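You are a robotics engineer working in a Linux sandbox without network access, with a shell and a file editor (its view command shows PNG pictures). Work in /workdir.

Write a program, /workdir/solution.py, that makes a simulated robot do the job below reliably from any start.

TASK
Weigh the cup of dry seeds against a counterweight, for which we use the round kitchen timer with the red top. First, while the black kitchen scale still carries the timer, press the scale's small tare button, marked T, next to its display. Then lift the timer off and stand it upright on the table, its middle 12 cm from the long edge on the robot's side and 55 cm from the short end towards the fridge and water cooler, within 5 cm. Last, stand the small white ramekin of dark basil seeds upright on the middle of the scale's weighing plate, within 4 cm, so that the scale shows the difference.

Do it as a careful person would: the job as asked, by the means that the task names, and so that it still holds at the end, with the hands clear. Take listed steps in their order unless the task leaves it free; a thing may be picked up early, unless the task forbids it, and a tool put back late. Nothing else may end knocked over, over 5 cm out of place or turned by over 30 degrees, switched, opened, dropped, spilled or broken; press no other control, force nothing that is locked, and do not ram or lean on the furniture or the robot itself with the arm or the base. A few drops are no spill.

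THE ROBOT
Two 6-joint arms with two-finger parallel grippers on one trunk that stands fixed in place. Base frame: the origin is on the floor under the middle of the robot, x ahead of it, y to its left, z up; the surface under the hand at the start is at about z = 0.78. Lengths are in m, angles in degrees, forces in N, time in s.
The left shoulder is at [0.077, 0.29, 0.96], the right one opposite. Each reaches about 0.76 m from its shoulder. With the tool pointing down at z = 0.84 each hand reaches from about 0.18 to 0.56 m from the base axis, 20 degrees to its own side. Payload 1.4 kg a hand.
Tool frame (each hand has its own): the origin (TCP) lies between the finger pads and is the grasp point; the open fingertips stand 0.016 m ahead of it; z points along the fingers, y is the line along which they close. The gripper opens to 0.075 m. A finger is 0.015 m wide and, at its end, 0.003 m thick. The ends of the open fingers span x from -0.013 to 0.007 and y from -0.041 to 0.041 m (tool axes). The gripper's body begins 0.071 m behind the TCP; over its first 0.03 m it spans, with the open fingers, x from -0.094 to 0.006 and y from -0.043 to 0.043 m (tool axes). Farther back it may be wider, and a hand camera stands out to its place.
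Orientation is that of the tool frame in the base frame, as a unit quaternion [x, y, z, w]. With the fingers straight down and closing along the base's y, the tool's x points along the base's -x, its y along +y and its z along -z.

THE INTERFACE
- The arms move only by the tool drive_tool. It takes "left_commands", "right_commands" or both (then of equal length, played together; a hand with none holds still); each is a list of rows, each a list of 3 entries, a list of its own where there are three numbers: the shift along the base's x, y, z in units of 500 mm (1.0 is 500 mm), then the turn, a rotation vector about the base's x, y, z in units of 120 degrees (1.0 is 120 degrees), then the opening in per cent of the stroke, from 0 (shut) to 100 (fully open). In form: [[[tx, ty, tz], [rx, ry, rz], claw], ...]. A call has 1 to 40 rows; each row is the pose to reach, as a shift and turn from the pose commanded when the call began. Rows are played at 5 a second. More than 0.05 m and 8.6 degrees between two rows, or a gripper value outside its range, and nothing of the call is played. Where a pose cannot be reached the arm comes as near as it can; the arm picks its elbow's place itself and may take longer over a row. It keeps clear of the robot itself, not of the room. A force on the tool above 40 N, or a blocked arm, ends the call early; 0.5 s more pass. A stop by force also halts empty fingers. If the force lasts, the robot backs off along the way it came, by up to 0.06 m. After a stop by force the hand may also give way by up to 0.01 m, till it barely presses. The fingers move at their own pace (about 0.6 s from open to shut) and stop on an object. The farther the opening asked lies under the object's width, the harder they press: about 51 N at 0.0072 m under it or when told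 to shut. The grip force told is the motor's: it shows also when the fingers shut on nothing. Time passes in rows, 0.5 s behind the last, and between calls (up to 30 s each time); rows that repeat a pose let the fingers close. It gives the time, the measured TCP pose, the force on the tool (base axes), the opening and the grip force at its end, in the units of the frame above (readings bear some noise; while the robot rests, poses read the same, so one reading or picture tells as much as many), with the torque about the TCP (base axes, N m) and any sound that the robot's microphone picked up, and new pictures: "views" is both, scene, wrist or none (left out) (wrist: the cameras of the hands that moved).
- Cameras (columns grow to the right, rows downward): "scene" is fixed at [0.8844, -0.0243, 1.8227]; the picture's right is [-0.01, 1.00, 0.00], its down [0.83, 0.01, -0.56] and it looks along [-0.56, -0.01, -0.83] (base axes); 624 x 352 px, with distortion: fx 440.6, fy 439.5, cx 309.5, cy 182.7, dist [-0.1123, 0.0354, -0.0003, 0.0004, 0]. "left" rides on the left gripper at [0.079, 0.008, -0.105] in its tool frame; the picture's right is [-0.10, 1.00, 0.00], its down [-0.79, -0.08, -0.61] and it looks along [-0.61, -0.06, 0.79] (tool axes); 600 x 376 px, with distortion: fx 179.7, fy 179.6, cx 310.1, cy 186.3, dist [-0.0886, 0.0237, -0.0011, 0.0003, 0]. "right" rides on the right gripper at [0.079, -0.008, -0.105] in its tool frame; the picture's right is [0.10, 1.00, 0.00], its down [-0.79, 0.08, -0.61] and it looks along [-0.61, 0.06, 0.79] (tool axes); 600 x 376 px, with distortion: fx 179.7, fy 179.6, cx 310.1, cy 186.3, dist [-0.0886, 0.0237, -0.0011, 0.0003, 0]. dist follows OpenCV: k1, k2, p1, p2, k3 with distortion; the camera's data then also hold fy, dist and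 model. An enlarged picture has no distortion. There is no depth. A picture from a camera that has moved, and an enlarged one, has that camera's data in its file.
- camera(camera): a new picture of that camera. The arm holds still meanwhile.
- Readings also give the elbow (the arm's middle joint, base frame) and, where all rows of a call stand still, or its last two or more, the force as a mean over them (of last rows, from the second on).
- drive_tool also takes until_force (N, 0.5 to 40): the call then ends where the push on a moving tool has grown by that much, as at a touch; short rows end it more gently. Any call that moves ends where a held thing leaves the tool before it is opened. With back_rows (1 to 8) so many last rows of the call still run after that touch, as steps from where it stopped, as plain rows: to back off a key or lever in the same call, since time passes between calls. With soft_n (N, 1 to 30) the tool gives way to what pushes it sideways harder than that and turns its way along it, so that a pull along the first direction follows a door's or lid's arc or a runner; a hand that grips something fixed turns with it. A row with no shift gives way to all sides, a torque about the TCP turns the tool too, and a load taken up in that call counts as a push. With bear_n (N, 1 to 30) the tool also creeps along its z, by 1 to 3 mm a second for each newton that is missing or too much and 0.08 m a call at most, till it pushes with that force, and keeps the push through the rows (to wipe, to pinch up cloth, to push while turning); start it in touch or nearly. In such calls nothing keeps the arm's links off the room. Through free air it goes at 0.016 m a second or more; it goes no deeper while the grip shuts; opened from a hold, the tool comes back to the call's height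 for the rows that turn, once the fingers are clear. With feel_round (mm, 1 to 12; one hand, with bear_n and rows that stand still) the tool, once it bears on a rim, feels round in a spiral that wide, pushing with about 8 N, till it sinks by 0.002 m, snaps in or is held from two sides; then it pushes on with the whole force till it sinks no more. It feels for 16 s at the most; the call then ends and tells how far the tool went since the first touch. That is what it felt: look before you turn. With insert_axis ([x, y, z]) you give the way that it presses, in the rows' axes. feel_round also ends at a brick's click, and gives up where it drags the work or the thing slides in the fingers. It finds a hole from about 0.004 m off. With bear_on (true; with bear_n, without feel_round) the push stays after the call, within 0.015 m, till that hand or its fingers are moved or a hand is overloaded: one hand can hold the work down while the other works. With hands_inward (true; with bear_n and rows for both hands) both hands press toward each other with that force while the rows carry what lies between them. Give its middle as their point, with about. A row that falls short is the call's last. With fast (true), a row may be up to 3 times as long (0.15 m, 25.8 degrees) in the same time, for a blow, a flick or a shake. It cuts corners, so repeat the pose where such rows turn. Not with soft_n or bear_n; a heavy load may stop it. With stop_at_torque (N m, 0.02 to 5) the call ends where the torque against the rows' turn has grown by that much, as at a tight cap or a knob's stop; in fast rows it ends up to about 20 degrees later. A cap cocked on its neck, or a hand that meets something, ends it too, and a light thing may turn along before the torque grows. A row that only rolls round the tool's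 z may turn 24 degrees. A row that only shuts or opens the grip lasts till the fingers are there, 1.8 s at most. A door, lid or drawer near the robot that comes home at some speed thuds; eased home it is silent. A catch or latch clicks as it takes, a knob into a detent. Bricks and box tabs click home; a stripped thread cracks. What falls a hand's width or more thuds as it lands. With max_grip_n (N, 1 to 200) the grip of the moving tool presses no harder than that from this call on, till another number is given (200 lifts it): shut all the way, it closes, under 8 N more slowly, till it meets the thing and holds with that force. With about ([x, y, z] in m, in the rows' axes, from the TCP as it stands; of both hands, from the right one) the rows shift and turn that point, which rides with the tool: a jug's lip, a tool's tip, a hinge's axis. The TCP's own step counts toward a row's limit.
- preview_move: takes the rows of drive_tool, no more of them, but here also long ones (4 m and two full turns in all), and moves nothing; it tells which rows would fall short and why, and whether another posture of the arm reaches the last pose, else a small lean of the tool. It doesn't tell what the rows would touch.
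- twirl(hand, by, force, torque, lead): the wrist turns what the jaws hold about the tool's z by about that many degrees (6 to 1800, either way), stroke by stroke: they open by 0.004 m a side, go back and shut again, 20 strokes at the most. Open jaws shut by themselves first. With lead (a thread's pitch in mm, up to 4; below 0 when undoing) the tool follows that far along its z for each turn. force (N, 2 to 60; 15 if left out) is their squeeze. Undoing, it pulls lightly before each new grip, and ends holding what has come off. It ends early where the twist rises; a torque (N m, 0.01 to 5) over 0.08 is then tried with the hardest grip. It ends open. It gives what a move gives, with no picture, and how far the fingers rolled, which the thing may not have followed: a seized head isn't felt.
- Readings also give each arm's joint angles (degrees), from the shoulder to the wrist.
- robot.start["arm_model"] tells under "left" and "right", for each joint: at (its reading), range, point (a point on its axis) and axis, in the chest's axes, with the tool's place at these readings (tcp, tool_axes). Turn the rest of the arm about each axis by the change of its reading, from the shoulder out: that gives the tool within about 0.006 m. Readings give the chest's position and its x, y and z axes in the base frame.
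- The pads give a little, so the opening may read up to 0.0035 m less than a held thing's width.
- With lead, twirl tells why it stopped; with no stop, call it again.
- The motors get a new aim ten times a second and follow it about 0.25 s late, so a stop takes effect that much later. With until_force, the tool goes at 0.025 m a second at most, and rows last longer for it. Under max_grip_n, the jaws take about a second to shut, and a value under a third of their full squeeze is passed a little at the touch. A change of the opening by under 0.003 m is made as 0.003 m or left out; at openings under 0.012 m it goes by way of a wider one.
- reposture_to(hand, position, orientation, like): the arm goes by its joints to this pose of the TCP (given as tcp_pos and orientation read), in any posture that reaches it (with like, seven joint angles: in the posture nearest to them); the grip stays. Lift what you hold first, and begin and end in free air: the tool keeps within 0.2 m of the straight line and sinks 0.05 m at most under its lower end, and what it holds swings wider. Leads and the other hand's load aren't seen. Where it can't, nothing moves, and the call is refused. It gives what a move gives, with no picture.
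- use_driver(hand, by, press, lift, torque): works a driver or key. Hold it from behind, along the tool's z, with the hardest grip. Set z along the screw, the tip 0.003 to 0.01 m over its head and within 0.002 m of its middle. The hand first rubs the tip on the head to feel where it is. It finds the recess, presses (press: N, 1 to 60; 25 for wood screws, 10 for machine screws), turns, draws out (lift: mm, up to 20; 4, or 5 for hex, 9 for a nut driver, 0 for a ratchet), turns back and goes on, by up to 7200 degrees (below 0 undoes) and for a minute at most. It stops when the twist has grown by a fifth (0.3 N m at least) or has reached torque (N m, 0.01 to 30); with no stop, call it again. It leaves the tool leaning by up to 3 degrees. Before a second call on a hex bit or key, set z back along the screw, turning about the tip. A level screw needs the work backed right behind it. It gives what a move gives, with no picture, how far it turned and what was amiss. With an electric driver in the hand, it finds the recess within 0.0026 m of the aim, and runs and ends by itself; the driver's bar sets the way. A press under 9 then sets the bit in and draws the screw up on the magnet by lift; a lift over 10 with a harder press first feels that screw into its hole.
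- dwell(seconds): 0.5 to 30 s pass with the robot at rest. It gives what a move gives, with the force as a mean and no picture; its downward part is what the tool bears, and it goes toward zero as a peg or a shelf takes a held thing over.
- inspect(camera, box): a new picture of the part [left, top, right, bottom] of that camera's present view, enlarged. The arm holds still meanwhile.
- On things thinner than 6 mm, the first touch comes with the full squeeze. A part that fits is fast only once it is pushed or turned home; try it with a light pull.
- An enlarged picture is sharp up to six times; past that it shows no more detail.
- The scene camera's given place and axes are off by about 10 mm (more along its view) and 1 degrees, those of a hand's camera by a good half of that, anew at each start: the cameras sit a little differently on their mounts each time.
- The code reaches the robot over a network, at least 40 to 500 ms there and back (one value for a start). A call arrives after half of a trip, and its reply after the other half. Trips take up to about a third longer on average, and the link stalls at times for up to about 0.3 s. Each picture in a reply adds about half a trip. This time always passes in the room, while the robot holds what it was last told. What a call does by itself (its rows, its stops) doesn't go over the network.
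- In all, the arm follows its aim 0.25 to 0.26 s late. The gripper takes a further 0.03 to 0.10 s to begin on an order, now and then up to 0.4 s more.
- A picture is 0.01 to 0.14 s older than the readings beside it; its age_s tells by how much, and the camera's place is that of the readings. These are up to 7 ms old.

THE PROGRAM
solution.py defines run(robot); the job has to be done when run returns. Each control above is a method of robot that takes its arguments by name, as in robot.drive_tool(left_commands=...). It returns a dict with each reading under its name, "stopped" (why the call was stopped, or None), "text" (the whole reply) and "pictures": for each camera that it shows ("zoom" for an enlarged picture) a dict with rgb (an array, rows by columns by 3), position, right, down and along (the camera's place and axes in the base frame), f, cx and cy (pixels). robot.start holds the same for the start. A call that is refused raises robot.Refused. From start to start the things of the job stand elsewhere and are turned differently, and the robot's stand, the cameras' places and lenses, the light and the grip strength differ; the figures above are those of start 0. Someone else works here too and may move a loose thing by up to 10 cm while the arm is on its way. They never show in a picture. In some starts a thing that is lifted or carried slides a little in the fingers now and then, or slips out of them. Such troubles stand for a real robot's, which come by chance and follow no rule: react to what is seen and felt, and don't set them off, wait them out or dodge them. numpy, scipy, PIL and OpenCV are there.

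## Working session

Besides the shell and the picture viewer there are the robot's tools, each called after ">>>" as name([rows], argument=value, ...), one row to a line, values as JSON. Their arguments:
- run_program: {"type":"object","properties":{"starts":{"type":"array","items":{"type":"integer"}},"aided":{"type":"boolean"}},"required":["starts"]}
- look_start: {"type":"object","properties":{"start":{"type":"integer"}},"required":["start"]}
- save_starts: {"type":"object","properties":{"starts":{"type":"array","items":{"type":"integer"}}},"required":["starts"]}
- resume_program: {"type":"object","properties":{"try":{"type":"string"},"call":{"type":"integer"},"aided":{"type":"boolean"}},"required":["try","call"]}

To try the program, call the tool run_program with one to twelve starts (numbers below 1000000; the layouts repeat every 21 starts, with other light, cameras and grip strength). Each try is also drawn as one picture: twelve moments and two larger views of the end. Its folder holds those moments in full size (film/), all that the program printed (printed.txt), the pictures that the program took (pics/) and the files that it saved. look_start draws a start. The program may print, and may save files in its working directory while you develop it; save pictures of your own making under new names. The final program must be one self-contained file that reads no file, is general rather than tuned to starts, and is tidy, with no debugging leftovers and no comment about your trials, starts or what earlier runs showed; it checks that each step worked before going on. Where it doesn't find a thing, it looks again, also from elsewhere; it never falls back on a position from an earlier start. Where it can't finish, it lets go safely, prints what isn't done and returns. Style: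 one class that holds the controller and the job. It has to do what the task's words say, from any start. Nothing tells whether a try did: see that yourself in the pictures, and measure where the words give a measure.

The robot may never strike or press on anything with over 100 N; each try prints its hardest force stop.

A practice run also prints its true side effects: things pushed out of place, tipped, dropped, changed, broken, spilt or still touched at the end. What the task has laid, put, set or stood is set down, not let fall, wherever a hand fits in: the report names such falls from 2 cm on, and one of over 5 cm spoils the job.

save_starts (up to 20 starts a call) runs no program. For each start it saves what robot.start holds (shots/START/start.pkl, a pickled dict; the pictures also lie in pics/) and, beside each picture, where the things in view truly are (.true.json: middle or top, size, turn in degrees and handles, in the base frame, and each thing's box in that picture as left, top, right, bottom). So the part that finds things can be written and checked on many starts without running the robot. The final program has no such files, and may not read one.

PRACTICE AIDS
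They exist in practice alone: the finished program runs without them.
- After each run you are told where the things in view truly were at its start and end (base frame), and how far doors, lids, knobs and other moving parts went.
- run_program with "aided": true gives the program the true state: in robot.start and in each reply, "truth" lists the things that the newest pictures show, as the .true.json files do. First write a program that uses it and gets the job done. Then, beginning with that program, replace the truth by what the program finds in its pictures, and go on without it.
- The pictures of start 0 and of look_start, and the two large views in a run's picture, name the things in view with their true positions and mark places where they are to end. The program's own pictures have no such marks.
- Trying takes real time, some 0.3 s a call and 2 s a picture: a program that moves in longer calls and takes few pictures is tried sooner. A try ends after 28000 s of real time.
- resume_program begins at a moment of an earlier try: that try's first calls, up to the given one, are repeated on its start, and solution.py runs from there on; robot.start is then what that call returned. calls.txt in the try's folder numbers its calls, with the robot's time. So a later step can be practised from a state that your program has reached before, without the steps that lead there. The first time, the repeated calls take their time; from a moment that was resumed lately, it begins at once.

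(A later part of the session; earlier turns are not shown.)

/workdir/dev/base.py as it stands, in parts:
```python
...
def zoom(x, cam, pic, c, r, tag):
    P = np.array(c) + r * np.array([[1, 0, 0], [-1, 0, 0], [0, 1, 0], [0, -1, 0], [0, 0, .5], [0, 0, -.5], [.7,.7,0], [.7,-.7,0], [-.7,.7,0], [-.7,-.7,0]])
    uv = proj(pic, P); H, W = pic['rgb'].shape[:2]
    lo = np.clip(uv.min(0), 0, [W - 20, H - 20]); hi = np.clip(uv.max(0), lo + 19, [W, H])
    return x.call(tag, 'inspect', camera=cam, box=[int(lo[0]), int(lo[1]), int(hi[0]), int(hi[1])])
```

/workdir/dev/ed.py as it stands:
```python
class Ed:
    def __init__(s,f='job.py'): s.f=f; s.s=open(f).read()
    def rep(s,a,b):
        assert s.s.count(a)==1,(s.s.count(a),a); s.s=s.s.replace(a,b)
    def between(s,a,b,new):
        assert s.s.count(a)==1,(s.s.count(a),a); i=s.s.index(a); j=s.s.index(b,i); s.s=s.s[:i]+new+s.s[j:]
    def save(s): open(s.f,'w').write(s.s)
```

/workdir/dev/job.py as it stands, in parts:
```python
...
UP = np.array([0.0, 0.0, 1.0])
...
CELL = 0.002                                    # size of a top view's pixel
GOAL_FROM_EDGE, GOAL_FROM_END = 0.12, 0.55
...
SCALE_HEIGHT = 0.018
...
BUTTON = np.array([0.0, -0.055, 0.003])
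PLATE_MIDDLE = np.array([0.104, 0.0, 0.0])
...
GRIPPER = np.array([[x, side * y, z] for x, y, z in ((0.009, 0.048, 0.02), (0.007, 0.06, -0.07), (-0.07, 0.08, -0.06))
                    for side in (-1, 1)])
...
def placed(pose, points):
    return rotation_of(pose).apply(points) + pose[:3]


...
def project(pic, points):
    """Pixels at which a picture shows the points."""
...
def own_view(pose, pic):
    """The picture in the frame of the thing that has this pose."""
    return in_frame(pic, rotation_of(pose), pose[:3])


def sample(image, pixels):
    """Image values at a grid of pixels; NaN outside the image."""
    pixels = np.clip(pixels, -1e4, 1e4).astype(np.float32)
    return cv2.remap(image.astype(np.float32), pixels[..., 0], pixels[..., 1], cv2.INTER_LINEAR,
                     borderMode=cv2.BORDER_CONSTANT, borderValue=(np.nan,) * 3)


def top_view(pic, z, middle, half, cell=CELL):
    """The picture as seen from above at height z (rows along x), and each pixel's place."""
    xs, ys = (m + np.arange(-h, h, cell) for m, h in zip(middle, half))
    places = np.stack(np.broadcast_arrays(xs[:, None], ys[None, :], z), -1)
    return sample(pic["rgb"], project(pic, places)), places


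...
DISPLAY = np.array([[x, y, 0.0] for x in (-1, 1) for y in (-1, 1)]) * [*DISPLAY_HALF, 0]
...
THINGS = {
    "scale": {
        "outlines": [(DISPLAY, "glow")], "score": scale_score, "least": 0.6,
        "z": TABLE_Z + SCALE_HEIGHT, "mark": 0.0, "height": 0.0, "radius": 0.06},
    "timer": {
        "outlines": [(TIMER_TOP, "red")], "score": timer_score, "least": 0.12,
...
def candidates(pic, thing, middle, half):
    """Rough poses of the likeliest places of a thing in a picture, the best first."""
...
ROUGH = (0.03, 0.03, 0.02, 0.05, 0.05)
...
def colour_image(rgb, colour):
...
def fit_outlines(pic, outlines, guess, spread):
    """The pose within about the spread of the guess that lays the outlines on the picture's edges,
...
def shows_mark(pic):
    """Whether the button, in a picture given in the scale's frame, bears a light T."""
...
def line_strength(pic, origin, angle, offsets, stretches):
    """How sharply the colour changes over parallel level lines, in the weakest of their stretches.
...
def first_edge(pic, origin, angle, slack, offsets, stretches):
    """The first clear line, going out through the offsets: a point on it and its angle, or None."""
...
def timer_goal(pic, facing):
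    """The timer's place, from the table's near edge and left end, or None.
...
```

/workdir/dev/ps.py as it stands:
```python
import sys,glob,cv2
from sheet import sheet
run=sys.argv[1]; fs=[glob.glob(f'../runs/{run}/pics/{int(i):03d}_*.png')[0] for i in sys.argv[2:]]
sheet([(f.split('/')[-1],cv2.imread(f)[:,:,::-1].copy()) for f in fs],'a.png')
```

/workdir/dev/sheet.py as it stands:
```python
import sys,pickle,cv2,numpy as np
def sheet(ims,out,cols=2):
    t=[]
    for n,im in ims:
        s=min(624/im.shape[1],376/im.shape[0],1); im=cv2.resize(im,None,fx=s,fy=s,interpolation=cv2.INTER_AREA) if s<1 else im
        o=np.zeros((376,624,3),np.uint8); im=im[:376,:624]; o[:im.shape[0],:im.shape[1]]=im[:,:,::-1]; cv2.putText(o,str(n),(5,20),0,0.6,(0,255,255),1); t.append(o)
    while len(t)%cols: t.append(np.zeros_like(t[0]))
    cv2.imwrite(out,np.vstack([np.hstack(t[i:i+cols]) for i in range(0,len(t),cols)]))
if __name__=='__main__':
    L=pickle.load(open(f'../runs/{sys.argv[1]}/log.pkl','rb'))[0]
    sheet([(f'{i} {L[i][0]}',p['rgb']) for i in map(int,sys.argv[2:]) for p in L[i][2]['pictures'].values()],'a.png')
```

View /workdir/runs/016_start2117/film.png

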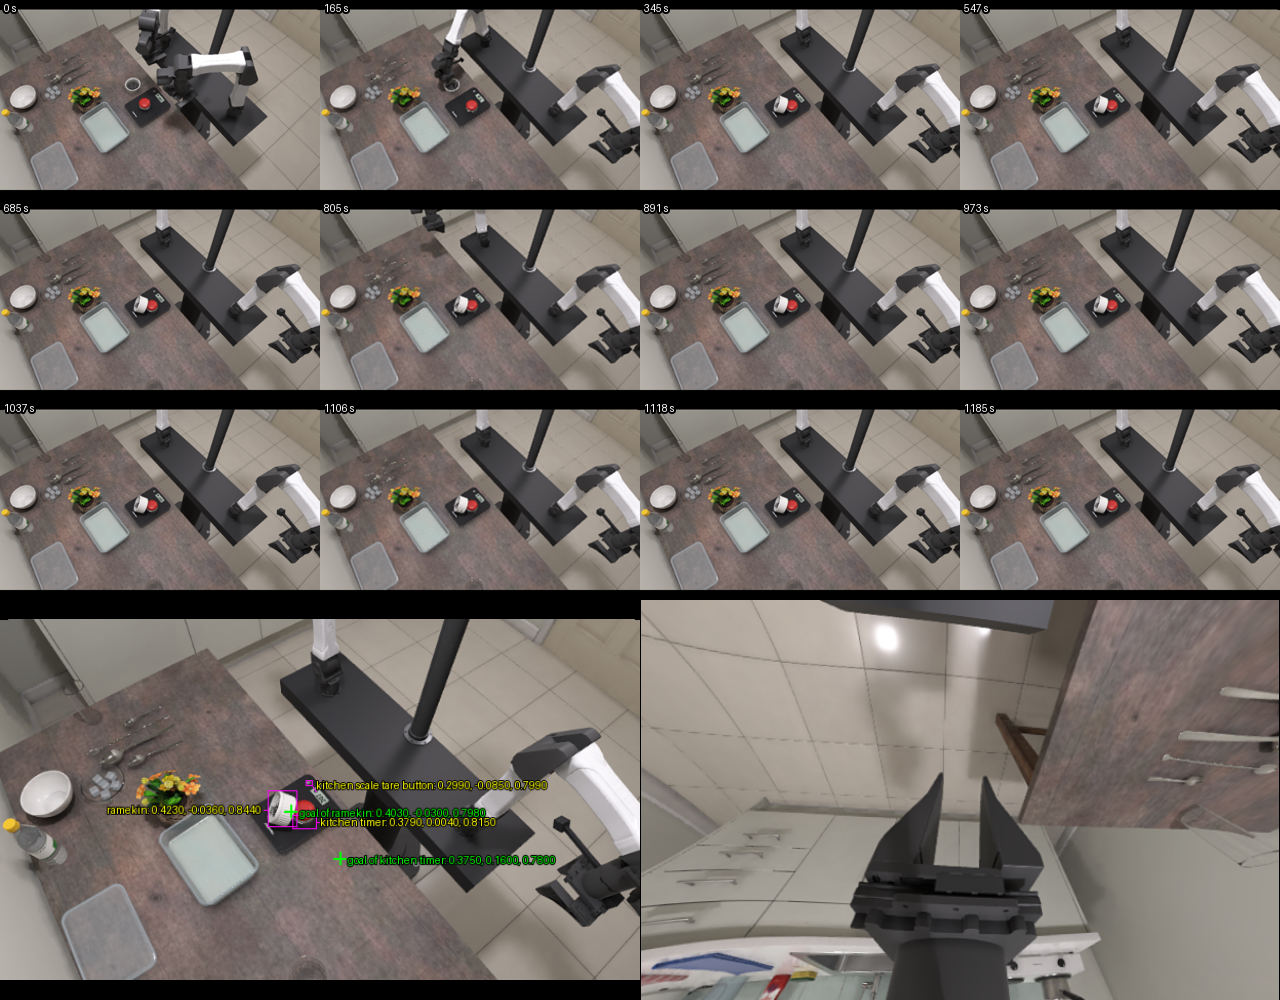

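```bash
cd /workdir/dev && cat > rp.py <<'E'
import glob,json,cv2,numpy as np
def load(run,i):
    f=[x for x in glob.glob(f'../runs/{run}/pics/{i:03d}_*.json') if 'true' not in x][0]
    pic={k:(np.array(v) if isinstance(v,list) else v) for k,v in json.load(open(f)).items()}
    pic['rgb']=cv2.imread(f[:-4]+'png')[:,:,::-1].copy(); return pic
E
python3 - <<'E'
from rp import *
from job import *
import job
from sheet import sheet
run='016_start2117'; ims=[]
for w,z in ((51,53),(55,56),(58,59),(62,None),(68,69),(71,72),(74,76),(78,79)):
    wide=load(run,w); ims.append((str(w),wide['rgb']))
    c=list(candidates(wide,THINGS['scale'],(0.3,-0.03),(0.15,0.15)))
    print(w,wide['position'],[x.round(3).tolist() for x in c])
    if not z: continue
    close=load(run,z)
    pose,q=fit_outlines(close,THINGS['scale']['outlines'],c[0],np.r_[ROUGH,0.2])
    m=shows_mark(own_view(pose,close))
    fe=job.first_edge; got=[]
    def f(*a):
        r=fe(*a); got.append(r); return r
    job.first_edge=f
    g=timer_goal(own_view(pose,wide),-pose[5]); job.first_edge=fe
    print('   ',pose[:3].round(3),np.degrees(pose[3:]).round(1),round(q,2),m,'goal',None if g is None else g.round(3),[None if r is None else (r[0].round(3).tolist(),round(np.degrees(r[1]),1)) for r in got])
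sheet(ims,'a.png',3)
E
```

```text
51 [0.1993 0.4259 1.1238] [[0.28, 0.018, 0.798, 0.0, 0.0, 0.0]]
    [0.283 0.002 0.785] [ 4.1 -2.  -1. ] 1.0 True goal [ 0.072  0.18  -0.018] [([-0.048, -0.0, -0.018], np.float64(90.0)), ([-0.055, 0.73, -0.018], np.float64(0.5))]
55 [0.241  0.399  1.1158] [[0.286, 0.01, 0.798, 0.0, 0.0, 0.0]]
    [ 0.287 -0.003  0.787] [ 3.6 -2.4 -1. ] 1.0 True goal [ 0.073  0.18  -0.018] [([-0.048, 0.001, -0.018], np.float64(89.8)), ([-0.058, 0.731, -0.018], np.float64(0.8))]
58 [0.2444 0.2895 1.0932] [[0.292, -0.02, 0.798, 0.0, 0.0, 0.0]]
    [ 0.293 -0.017  0.801] [ 2.1 -3.4 -1. ] 1.0 True goal [ 0.07  -0.244 -0.018] [([-0.05, -0.0, -0.018], np.float64(90.0)), ([-0.054, 0.306, -0.018], np.float64(0.8))]
62 [0.2395 0.5425 1.0962] [[0.38, -0.01, 0.798, 0.0, 0.0, -1.396]]
68 [ 0.1979 -0.4286  1.1243] [[0.268, -0.07, 0.798, 0.0, 0.0, 0.0]]
    [ 0.273 -0.047  0.779] [-2.2  0.9  3.4] 1.0 True goal None [None]
71 [ 0.2425 -0.4571  1.1162] [[0.272, -0.074, 0.798, 0.0, 0.0, 0.0], [0.37, -0.158, 0.798, 0.0, 0.0, -1.571]]
    [ 0.273 -0.051  0.78 ] [-2.2  0.9  3.2] 1.0 True goal None [None]
74 [ 0.241  -0.5677  1.0955] [[0.362, -0.162, 0.798, 0.0, 0.0, -1.745]]
    [ 0.374 -0.141  0.786] [  -5.5    1.4 -111.6] 0.42 False goal None [None]
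78 [ 0.2433 -0.3099  1.0937] [[0.284, -0.058, 0.798, 0.0, 0.0, 0.0]]
    [ 0.285 -0.045  0.786] [-1.7  0.1  3.3] 1.0 True goal None [None]
```

View /workdir/dev/a.png

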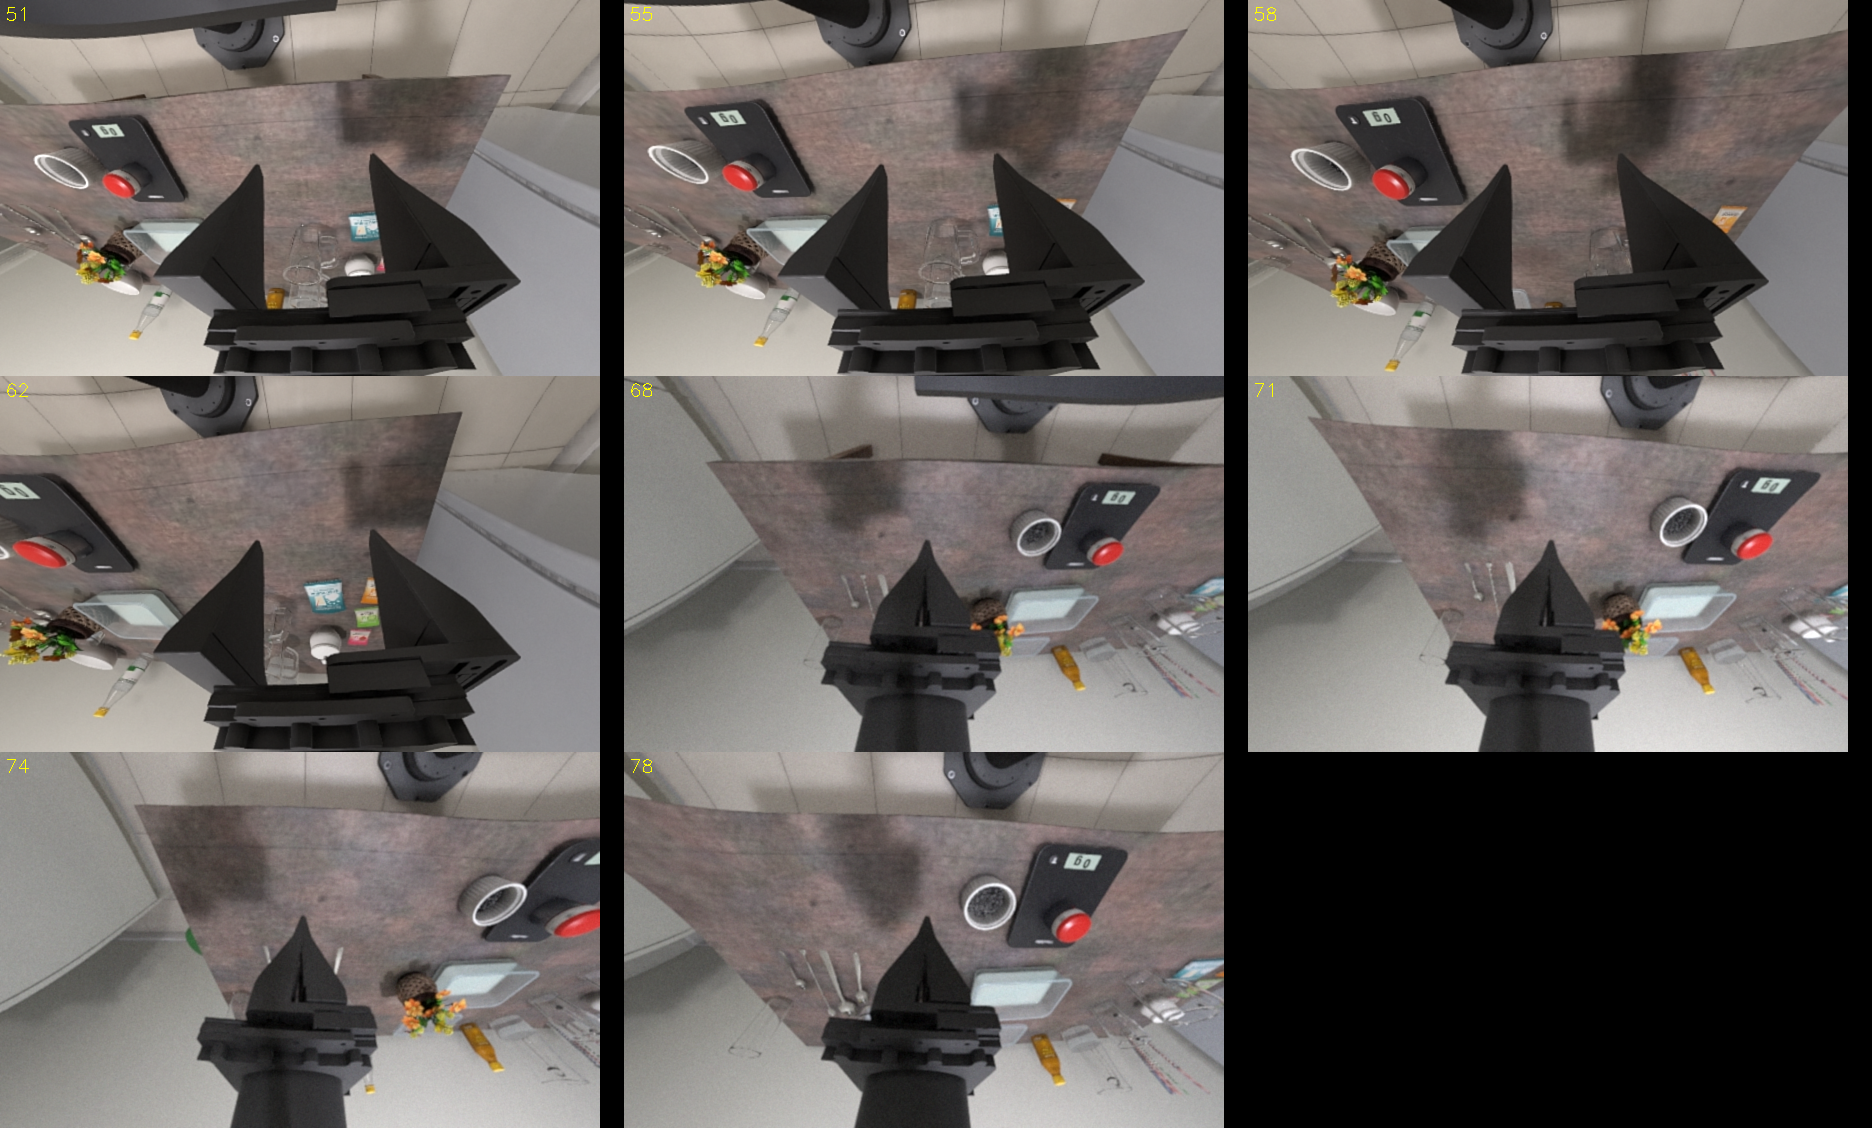

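```bash
cd /workdir/dev && cat >> rp.py <<'E'
from job import *
def tool_of(pic,hand='left'):
    s=1 if hand=='left' else -1
    Rc=Rotation.from_matrix(np.column_stack([[-0.10*s,1,0],[-0.79,-0.08*s,-0.61],[-0.61,-0.06*s,0.79]]))
    R=Rotation.from_matrix(np.column_stack([pic['right'],pic['down'],pic['along']]))*Rc.inv()
    return R,pic['position']-R.apply([0.079,0.008*s,-0.105])
def masked(pic,hand='left'):
    R,o=tool_of(pic,hand)
    hull=cv2.convexHull(project(pic,o+R.apply(GRIPPER)).astype(np.int32))
    return {**pic,'rgb':cv2.fillConvexPoly(pic['rgb'].astype(np.float32),hull,(np.nan,)*3)}
E
python3 - <<'E'
from rp import *
import job
run='016_start2117'; ims=[]
for w,z in ((51,53),(55,56),(58,59)):
    wide=load(run,w)
    c=list(candidates(wide,THINGS['scale'],(0.3,-0.03),(0.15,0.15)))
    close=load(run,z)
    pose,q=fit_outlines(close,THINGS['scale']['outlines'],c[0],np.r_[ROUGH,0.2])
    pic=own_view(pose,masked(wide))
    g=timer_goal(pic,-pose[5]); print(w,g)
    off=np.arange(0.2,1.1,CELL)
    s=np.array([line_strength(pic,np.array([-0.048,0,-0.018]),np.radians(a),off,[(0.015,0.09),(0.09,0.24)]) for a in np.arange(-3,3.1,.25)]).max(0)
    print([(round(off[i],3),round(s[i],2)) for i in range(1,len(s)-1) if s[i]>0.06 and s[i]>=s[i-1] and s[i]>s[i+1]])
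    ims.append(np.nan_to_num(top_view(pic,-0.018,(0.1,0.35),(0.2,0.55),0.0015)[0]).astype(np.uint8))
cv2.imwrite('a.png',np.vstack(ims)[:,:,::-1])
E
```

```text
51 [ 0.07195952  0.1799928  -0.018     ]
[(np.float64(0.732), np.float32(0.3))]
55 [ 0.07270423  0.18012378 -0.018     ]
[(np.float64(0.422), np.float32(0.1)), (np.float64(0.43), np.float32(0.12)), (np.float64(0.62), np.float32(0.07)), (np.float64(0.624), np.float32(0.06)), (np.float64(0.632), np.float32(0.06)), (np.float64(0.64), np.float32(0.07)), (np.float64(0.732), np.float32(0.35))]
58 [ 0.07001964 -0.07800856 -0.018     ]
[(np.float64(0.304), np.float32(0.08)), (np.float64(0.472), np.float32(0.12)), (np.float64(0.478), np.float32(0.1)), (np.float64(0.506), np.float32(0.06)), (np.float64(0.51), np.float32(0.06))]
```

View /workdir/dev/a.png

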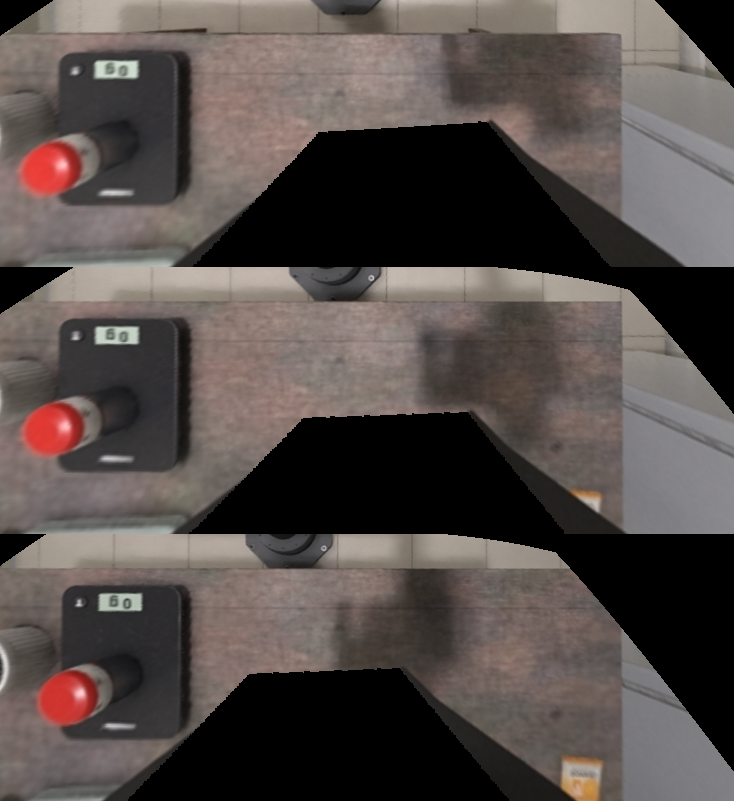

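```bash
cd /workdir/dev && python3 ps.py 016_start2113 12 23 24 28 && python3 - <<'E'
from rp import *
run='016_start2113'
wide=load(run,23)
for c in candidates(wide,THINGS['scale'],(0.3,0.02),(0.15,0.15)): print(c.round(3))
c=list(candidates(wide,THINGS['scale'],(0.3,0.02),(0.15,0.15)))
for z in (24,25,28):
    close=load(run,z)
    for g in c[:2]:
        pose,q=fit_outlines(close,THINGS['scale']['outlines'],g,np.r_[ROUGH,0.2])
        print(z,pose[:3].round(3),np.degrees(pose[3:]).round(1),round(q,2),shows_mark(own_view(pose,close)))
E
```

```text
[0.3   0.064 0.798 0.    0.    0.   ]
[ 0.294  0.024  0.798  0.     0.    -0.175]
[ 0.424  0.098  0.798  0.     0.    -2.967]
24 [0.297 0.055 0.804] [-3.1 -1.3 -5. ] 0.89 False
24 [0.294 0.023 0.804] [ 2.7 -0.  -3.3] 0.53 False
25 [0.297 0.054 0.804] [-3.3 -1.1 -5. ] 0.89 False
25 [0.294 0.023 0.804] [ 2.5 -0.2 -3.3] 0.51 False
28 [0.295 0.047 0.807] [ 4.1  0.3 -2.8] 0.86 True
28 [0.294 0.023 0.805] [ 2.6 -0.1 -3.3] 0.51 False
```

View /workdir/dev/a.png

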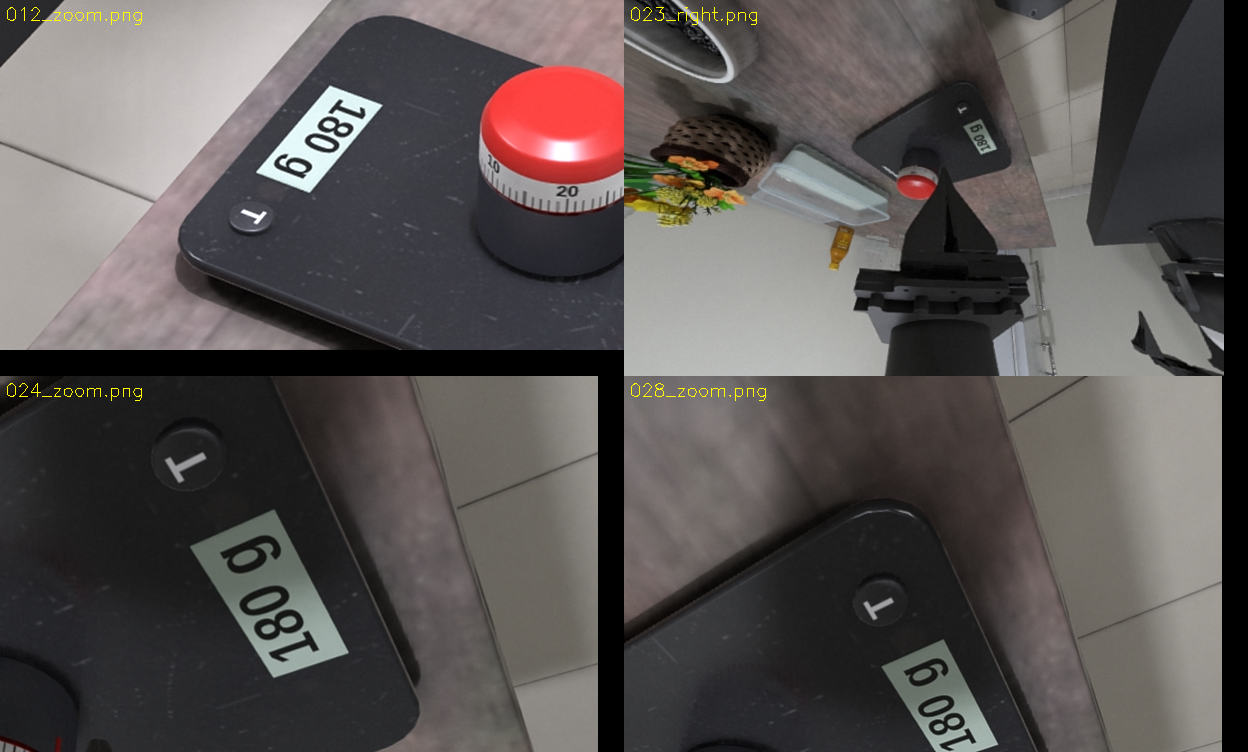

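```bash
cd /workdir/dev && python3 - <<'E'
from rp import *
from sheet import sheet
run='016_start2113'
wide=load(run,23)
c=list(candidates(wide,THINGS['scale'],(0.3,0.02),(0.15,0.15)))
close=load(run,24); im=close['rgb'].copy()
def draw(im,pose,col):
    px=project(close,placed(pose,DISPLAY[[0,1,3,2]])); cv2.polylines(im,[np.int32(px*16)],True,col,1,cv2.LINE_AA,4)
    cv2.circle(im,tuple(np.int32(project(close,placed(pose,BUTTON)))),3,col,-1)
pose,q=fit_outlines(close,THINGS['scale']['outlines'],c[0],np.r_[ROUGH,0.2])
draw(im,c[0],(255,0,0)); draw(im,pose,(0,255,0))
p2,q2=fit_outlines(close,THINGS['scale']['outlines'],pose,np.r_[ROUGH,0.2]); print(p2.round(3),np.degrees(p2[3:]),q2,shows_mark(own_view(p2,close)))
for s in (0.05,0.1,0.2):
  p3,q3=fit_outlines(close,THINGS['scale']['outlines'],c[0],np.r_[ROUGH[:3],s,s,0.2]); print(s,p3.round(3),np.degrees(p3[3:]),q3,shows_mark(own_view(p3,close)))
p3,q3=fit_outlines(close,THINGS['scale']['outlines'],np.r_[.295,.047,.807,.07,0,-.05],np.r_[ROUGH,0.2]); print(p3.round(3),np.degrees(p3[3:]),q3,shows_mark(own_view(p3,close)))
draw(im,p3,(0,128,255))
g=colour_image(close['rgb'],'glow'); g=np.repeat(np.uint8(g*255/g.max())[...,None],3,2)
sheet([('fit',im),('glow',g)],'a.png'); print(colour_image(close['rgb'],'glow').max())
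E
```

```text
[ 0.296  0.047  0.806  0.078  0.001 -0.048] [ 4.46176721  0.04558212 -2.76938272] 1.0000000000000002 True
0.05 [ 0.297  0.055  0.804 -0.055 -0.023 -0.087] [-3.13075612 -1.29179585 -5.00322624] 0.8888888888888891 False
0.1 [ 0.296  0.048  0.806  0.081 -0.001 -0.048] [ 4.61918665 -0.03133575 -2.72648419] 1.0000000000000002 True
0.2 [ 0.296  0.048  0.806  0.081 -0.001 -0.047] [ 4.64160779 -0.05386315 -2.72002864] 1.0000000000000002 True
[ 0.296  0.048  0.806  0.08   0.    -0.048] [ 4.60682477  0.01176267 -2.72622774] 1.0000000000000002 True
69.71994
```

View /workdir/dev/a.png

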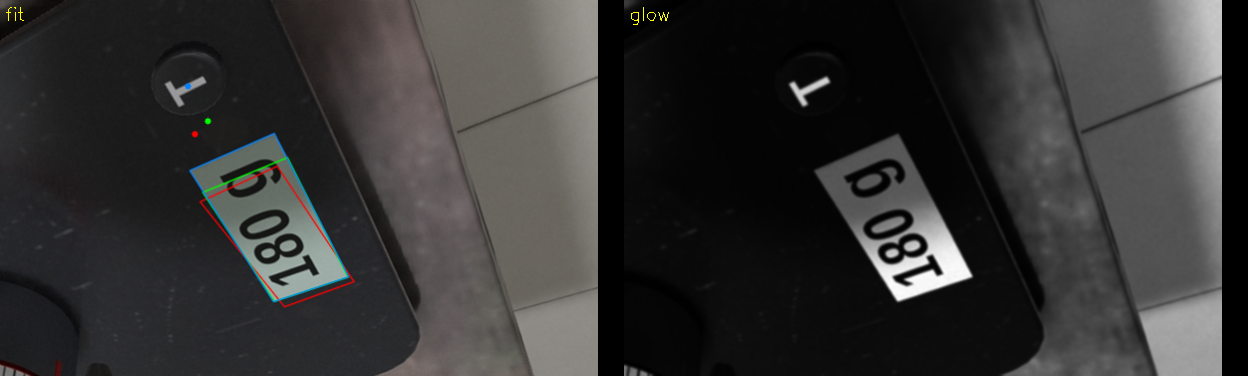

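```bash
cd /workdir/dev && cp job.py job_v5.py && python3 - <<'E'
from ed import Ed
e=Ed()
e.between('''def colour_image(rgb, colour):''','''def trace_outline''','''def colour_image(rgb, colour, per_metre):
    rgb = rgb.astype(np.float32)
    if colour == "red":
        image = rgb[..., 0] - rgb[..., 1:].max(-1)
    elif colour == "glow":                      # lettering filled in; in linear light, blur doesn't widen the patch
        brush = np.ones((2 * round(0.0015 * per_metre) + 1,) * 2, np.uint8)
        image = cv2.morphologyEx(175 * (rgb.mean(-1) / 255) ** 2.2, cv2.MORPH_CLOSE, brush)
    else:
        image = rgb.mean(-1) * (1 if colour == "light" else -1)
    return cv2.GaussianBlur(image, (0, 0), 1.0)


''')
e.rep('''    images = [colour_image(pic["rgb"], colour) for _, colour in outlines]
    per_metre = pic["f"] / ((guess[:3] - pic["position"]) @ pic["along"])
''','''    per_metre = pic["f"] / max((guess[:3] - pic["position"]) @ pic["along"], 0.03)
    images = [colour_image(pic["rgb"], colour, per_metre) for _, colour in outlines]
''')
e.between('''def first_edge(''','''# ---------------------------------------------------------------- the job''','''def clear_lines(pic, origin, angle, slack, offsets, stretches):
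    """The clear lines, going out through the offsets: a point on each and its angle."""
    angles = angle + np.radians(np.arange(-slack, slack + 0.1, 0.25))
    strength = np.array([line_strength(pic, origin, a, offsets, stretches) for a in angles])
    best = strength.max(0)
    for step in np.flatnonzero(best > max(0.1, 0.33 * best.max())):
        if best[step] == best[max(step - 10, 0):step + 20].max():
            found = angles[np.argmax(strength[:, step])]
            yield origin + Rotation.from_rotvec(found * UP).apply([0, offsets[step], 0]), found


def timer_goal(pic, facing):
    """The timer's place, from the table's near edge and left end, or None.

    Picture and result are in the scale's frame; facing is the direction of the robot's x in it.
    Unlike a shadow's edge, the table's end is a line beyond which the near edge doesn't go on.
    """
    near, leftward = next(clear_lines(pic, PLATE_MIDDLE - SCALE_HEIGHT * UP, facing + np.pi / 2, 12,
                                      np.arange(0.1, 0.45, CELL), [(0.13, 0.55)]), (None, None))
    if near is None:
        return None
    inward = leftward - np.pi / 2
    for end, _ in clear_lines(pic, near, inward, 3, np.arange(0.2, 1.1, CELL), [(0.015, 0.09), (0.09, 0.24)]):
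        to_corner = np.linalg.norm(end - near)
        before, beyond = (line_strength(pic, near, leftward, np.arange(-0.01, 0.011, CELL), [stretch]).max()
                          for stretch in to_corner + np.array([(-0.11, -0.01), (0.01, 0.11)]))
        if beyond < 0.5 * before:
            return near + Rotation.from_rotvec(inward * UP).apply([GOAL_FROM_EDGE, to_corner - GOAL_FROM_END, 0])
    return None


''')
e.save()
E
cat > goal2.py <<'E'
import sys,re
from multiprocessing import Pool
from rp import *
import job, job_v5
def one(run):
    out=[]
    fs=sorted(f.split('/')[-1] for f in glob.glob(f'../runs/{run}/pics/*.png'))
    for a,b in zip(fs,fs[1:]):
        if 'left' not in a or 'zoom' not in b or int(a[:3])<11: continue
        wide=load(run,int(a[:3]))
        if wide['position'][2]<1.08 or wide['position'][1]<0.25: continue
        close=load(run,int(b[:3]))
        for c in candidates(wide,THINGS['scale'],(0.35,-0.03),(0.15,0.15)):
            pose,q=fit_outlines(close,THINGS['scale']['outlines'],c,np.r_[ROUGH,0.2]); break
        else: continue
        if q<0.77 or not shows_mark(own_view(pose,close)): continue
        ls=job.line_strength; rec=[]
        def f(pic,o,a,off,st):
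            r=ls(pic,o,a,off,st)
            if len(off)<15: rec.append(round(float(r.max()),2))
            return r
        job.line_strength=f
        pic=own_view(pose,masked(wide))
        g=timer_goal(pic,-pose[5]); job.line_strength=ls
        g0=job_v5.timer_goal(pic,-pose[5])
        e=lambda g:None if g is None else ((g[:2]-[.076,.19])*1000).round().tolist()
        out.append((run,a[:3],e(g0),e(g),rec))
        if len(out)>=4: break
    return out
if __name__=='__main__':
    runs=[r.split('/')[-1] for p in sys.argv[1:] for r in sorted(glob.glob('../runs/'+p+'*'))]
    res=sum(Pool(2).map(one,runs),[])
    ok=np.array([r[3] for r in res if r[3] and np.hypot(*r[3])<30])
    print(len(res),len(ok),'mean',ok.mean(0),'sd',ok.std(0),'min',ok.min(0),'max',ok.max(0))
    ratio=[r[4][-1]/r[4][-2] for r in res if r[3] and np.hypot(*r[3])<30]; print('beyond/before',np.percentile(ratio,[50,90,99,100]).round(2))
    for r in res:
        if not r[3] or np.hypot(*r[3])>=30 or len(r[4])>2 or r[2]!=r[3]: print(r)
E
time python3 goal2.py 009 010 011 013 014 015 016
```

```text
105 101 mean [-5.47524752 -4.25742574] sd [1.25543617 3.25379737] min [ -8. -12.] max [-3.  2.]
beyond/before [0.12 0.28 0.36 0.37]
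('009_start5', '061', None, None, [])
('011_start9', '055', [-4.0, -308.0], [-4.0, -12.0], [0.37, 0.2, 0.57, 0.01])
('013_start2', '053', [-4.0, -248.0], [-4.0, -10.0], [0.47, 0.24, 0.93, 0.01])
('014_start2102', '058', [-2.0, -246.0], [-3.0, -8.0], [0.38, 0.22, 0.97, 0.01])
('016_start2109', '054', [-4.0, -308.0], [-4.0, -308.0], [0.4, 0.18])
('016_start2117', '055', [-4.0, -310.0], [-3.0, -8.0], [0.42, 0.25, 0.63, 0.0])
('016_start2117', '058', [-6.0, -266.0], [-6.0, -266.0], [1.07, 0.44])
('016_start2118', '054', [-7.0, -10.0], None, [0.45, 0.33])
real	0m44.206s
user	1m14.984s
sys	0m1.007s
```

```bash
cd /workdir/dev && python3 - <<'E'
from rp import *
ims=[]
for run,w in (('016_start2118',54),('016_start2109',54),('013_start2',53),('009_start5',61)):
    wide=load(run,w)
    z=[int(f.split('/')[-1][:3]) for f in sorted(glob.glob(f'../runs/{run}/pics/*zoom.png')) if int(f.split('/')[-1][:3])>w][0]
    c=list(candidates(wide,THINGS['scale'],(0.35,-0.03),(0.15,0.15)))
    pose,q=fit_outlines(load(run,z),THINGS['scale']['outlines'],c[0],np.r_[ROUGH,0.2])
    pic=own_view(pose,masked(wide))
    near,lw=next(clear_lines(pic, PLATE_MIDDLE - SCALE_HEIGHT * UP, -pose[5] + np.pi / 2, 12,np.arange(0.1, 0.45, CELL), [(0.13, 0.55)]))
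    print(run,[(round(np.linalg.norm(e-near),3)) for e,_ in clear_lines(pic, near, lw-np.pi/2, 3, np.arange(0.2, 1.1, CELL), [(0.015, 0.09), (0.09, 0.24)])])
    print('   ',[round(float(line_strength(pic,near,lw,np.arange(-0.01,0.011,CELL),[(a,a+.05)]).max()),2) for a in np.arange(0.18,1.0,0.05)])
    ims.append(np.nan_to_num(top_view(pic,-0.018,(0.04,0.42),(0.17,0.55),0.0015)[0]).astype(np.uint8))
cv2.imwrite('a.png',np.vstack(ims)[:,:,::-1])
E
```

```text
016_start2118 [np.float64(0.73)]
    [0.9, 0.7, 0.76, 0.86, 0.81, 0.75, 0.74, 0.22, 0.26, 0.38, 0.89, 0.46, 0.16, 0.32, 0.21, 0.08, 0.0]
016_start2109 [np.float64(0.432), np.float64(0.728)]
    [0.39, 0.42, 0.61, 0.68, 0.34, 0.2, 0.2, 0.59, 0.59, 0.58, 0.54, 0.01, 0.01, 0.01, 0.0, 0.0, 0.0]
013_start2 [np.float64(0.492), np.float64(0.73)]
    [0.34, 0.3, 0.43, 0.69, 0.84, 0.39, 0.35, 0.21, 0.71, 1.01, 0.75, 0.01, 0.01, 0.0, 0.0, 0.0, 0.0]
009_start5 []
    [0.63, 0.54, 0.62, 0.63, 0.72, 0.76, 0.8, 0.79, 0.36, 0.14, 0.38, 0.02, 0.02, 0.02, 0.05, 0.14, 0.1]
```

View /workdir/dev/a.png

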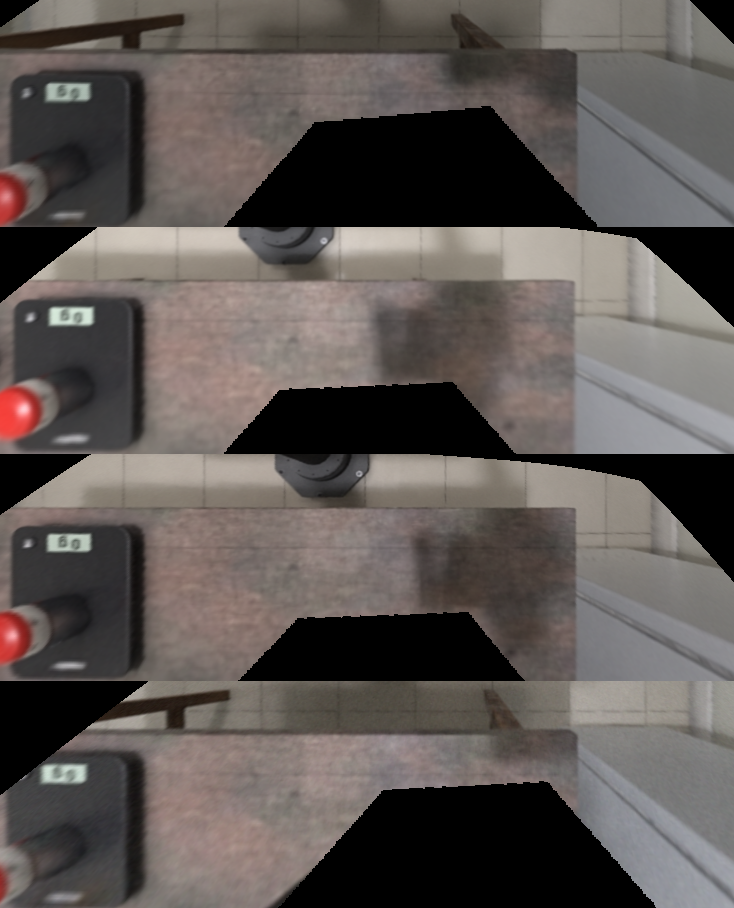

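```bash
cd /workdir/dev && cat > goal3.py <<'E'
import sys,pickle
from multiprocessing import Pool
from rp import *
def one(run):
    out=[]
    fs=sorted(f.split('/')[-1] for f in glob.glob(f'../runs/{run}/pics/*.png'))
    for a,b in zip(fs,fs[1:]):
        if 'left' not in a or 'zoom' not in b or int(a[:3])<11: continue
        wide=load(run,int(a[:3]))
        if wide['position'][2]<1.08 or wide['position'][1]<0.25: continue
        close=load(run,int(b[:3]))
        for c in candidates(wide,THINGS['scale'],(0.35,-0.03),(0.15,0.15)):
            pose,q=fit_outlines(close,THINGS['scale']['outlines'],c,np.r_[ROUGH,0.2]); break
        else: continue
        if q<0.77 or not shows_mark(own_view(pose,close)): continue
        out.append((run,a[:3],pose))
        if len(out)>=4: break
    return out
if __name__=='__main__':
    runs=[r.split('/')[-1] for p in sys.argv[1:] for r in sorted(glob.glob('../runs/'+p+'*'))]
    pickle.dump(sum(Pool(2).map(one,runs),[]),open('goalviews.pkl','wb'))
E
python3 goal3.py 007 008 009 010 011 012 013 014 015 016; cat > goal4.py <<'E'
import pickle
from rp import *
V=pickle.load(open('goalviews.pkl','rb')); off=np.arange(0.2,1.1,CELL)
def steps_of(pic,origin,angle,offsets,stretches):
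    ahead, left = Rotation.from_rotvec(angle * UP).apply([[1, 0, 0], [0, 1, 0]])
    stations = np.array([np.linspace(*stretch, 41) for stretch in stretches])
    places = origin + offsets[:, None, None] * left + stations.reshape(-1, 1) * ahead
    c=np.log(sample(pic["rgb"], project(pic, places)) + 8)
    return c.reshape(-1,*stations.shape,3)
def sh(x,k): return np.roll(x,-k,0)
M={'plain':lambda c:sh(c,1)-sh(c,-1),
   'sharp4':lambda c:(lambda s:s-(sh(s,4)+sh(s,-4))/2)(sh(c,1)-sh(c,-1)),
   'sharp3':lambda c:(lambda s:s-(sh(s,3)+sh(s,-3))/2)(sh(c,1)-sh(c,-1)),
   'hue':lambda c:(lambda s:s-s.mean(-1,keepdims=True))(sum(sh(c,k)-sh(c,-k) for k in (2,3,4,5))/4)}
R={k:[] for k in M}
for run,w,pose in V:
    pic=own_view(pose,masked(load(run,int(w))))
    near,lw=next(clear_lines(pic, PLATE_MIDDLE - SCALE_HEIGHT * UP, -pose[5] + np.pi / 2, 12,np.arange(0.1, 0.45, CELL), [(0.13, 0.55)]),(None,None))
    if near is None: continue
    C=[steps_of(pic,near,lw-np.pi/2+np.radians(a),off,[(0.015,0.09),(0.09,0.24)]) for a in np.arange(-3,3.1,.5)]
    for k,f in M.items():
        s=np.array([np.linalg.norm(np.median(np.nan_to_num(f(c)),2),axis=-1).min(1) for c in C]).max(0); s[:8]=s[-8:]=0
        R[k].append((s[(off>0.72)&(off<0.75)].max(),s[off<0.71].max(),s[off>0.76].max(),run,w))
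for k,r in R.items():
    a=np.array([x[:3] for x in r]); print(k,len(a),'true',np.percentile(a[:,0],[0,2,5,20,50]).round(2),'before',np.percentile(a[:,1],[50,90,98,100]).round(2),'beyond',np.percentile(a[:,2],[50,90,98,100]).round(2))
    print('   worst',[(x[3][4:],x[4],np.round(x[:3],2).tolist()) for x in sorted(r,key=lambda x:x[0]/max(x[1:3]))[:5]])
E
time python3 goal4.py | sed 's/\([0-9]\.[0-9][0-9]\)[0-9]*/\1/g'
```

```text
plain 119 true [0.   0.15 0.18 0.21 0.25] before [0.04 0.09 0.12 0.13] beyond [0.01 0.02 0.02 0.03]
   worst [('start2117', '058', [0.0, 0.11, 0.0]), ('start5', '061', [0.0, 0.01, 0.01]), ('start9', '055', [0.23, 0.12, 0.01]), ('start2109', '054', [0.20, 0.10, 0.01]), ('start2', '054', [0.30, 0.11, 0.01])]
sharp4 119 true [0.   0.15 0.18 0.21 0.26] before [0.05 0.06 0.07 0.09] beyond [0.01 0.02 0.03 0.04]
   worst [('start5', '061', [0.0, 0.03, 0.01]), ('start2117', '058', [0.0, 0.07, 0.0]), ('start5', '055', [0.18, 0.07, 0.01]), ('start9', '055', [0.23, 0.09, 0.01]), ('start5', '057', [0.14, 0.05, 0.02])]
sharp3 119 true [0.   0.12 0.16 0.19 0.25] before [0.04 0.06 0.07 0.07] beyond [0.01 0.03 0.03 0.04]
   worst [('start5', '061', [0.0, 0.02, 0.01]), ('start2117', '058', [0.0, 0.05, 0.0]), ('start5', '057', [0.10, 0.05, 0.01]), ('start5', '055', [0.15, 0.05, 0.02]), ('start9', '055', [0.20, 0.07, 0.01])]
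hue 119 true [0.   0.05 0.05 0.06 0.07] before [0.02 0.02 0.02 0.02] beyond [0.01 0.01 0.01 0.01]
   worst [('start5', '061', [0.0, 0.00, 0.00]), ('start2117', '058', [0.0, 0.00, 0.0]), ('start2100', '054', [0.05, 0.01, 0.0]), ('start2117', '055', [0.05, 0.01, 0.0]), ('start2102', '061', [0.05, 0.01, 0.0])]
real	0m29.014s
user	0m28.742s
sys	0m0.165s
```

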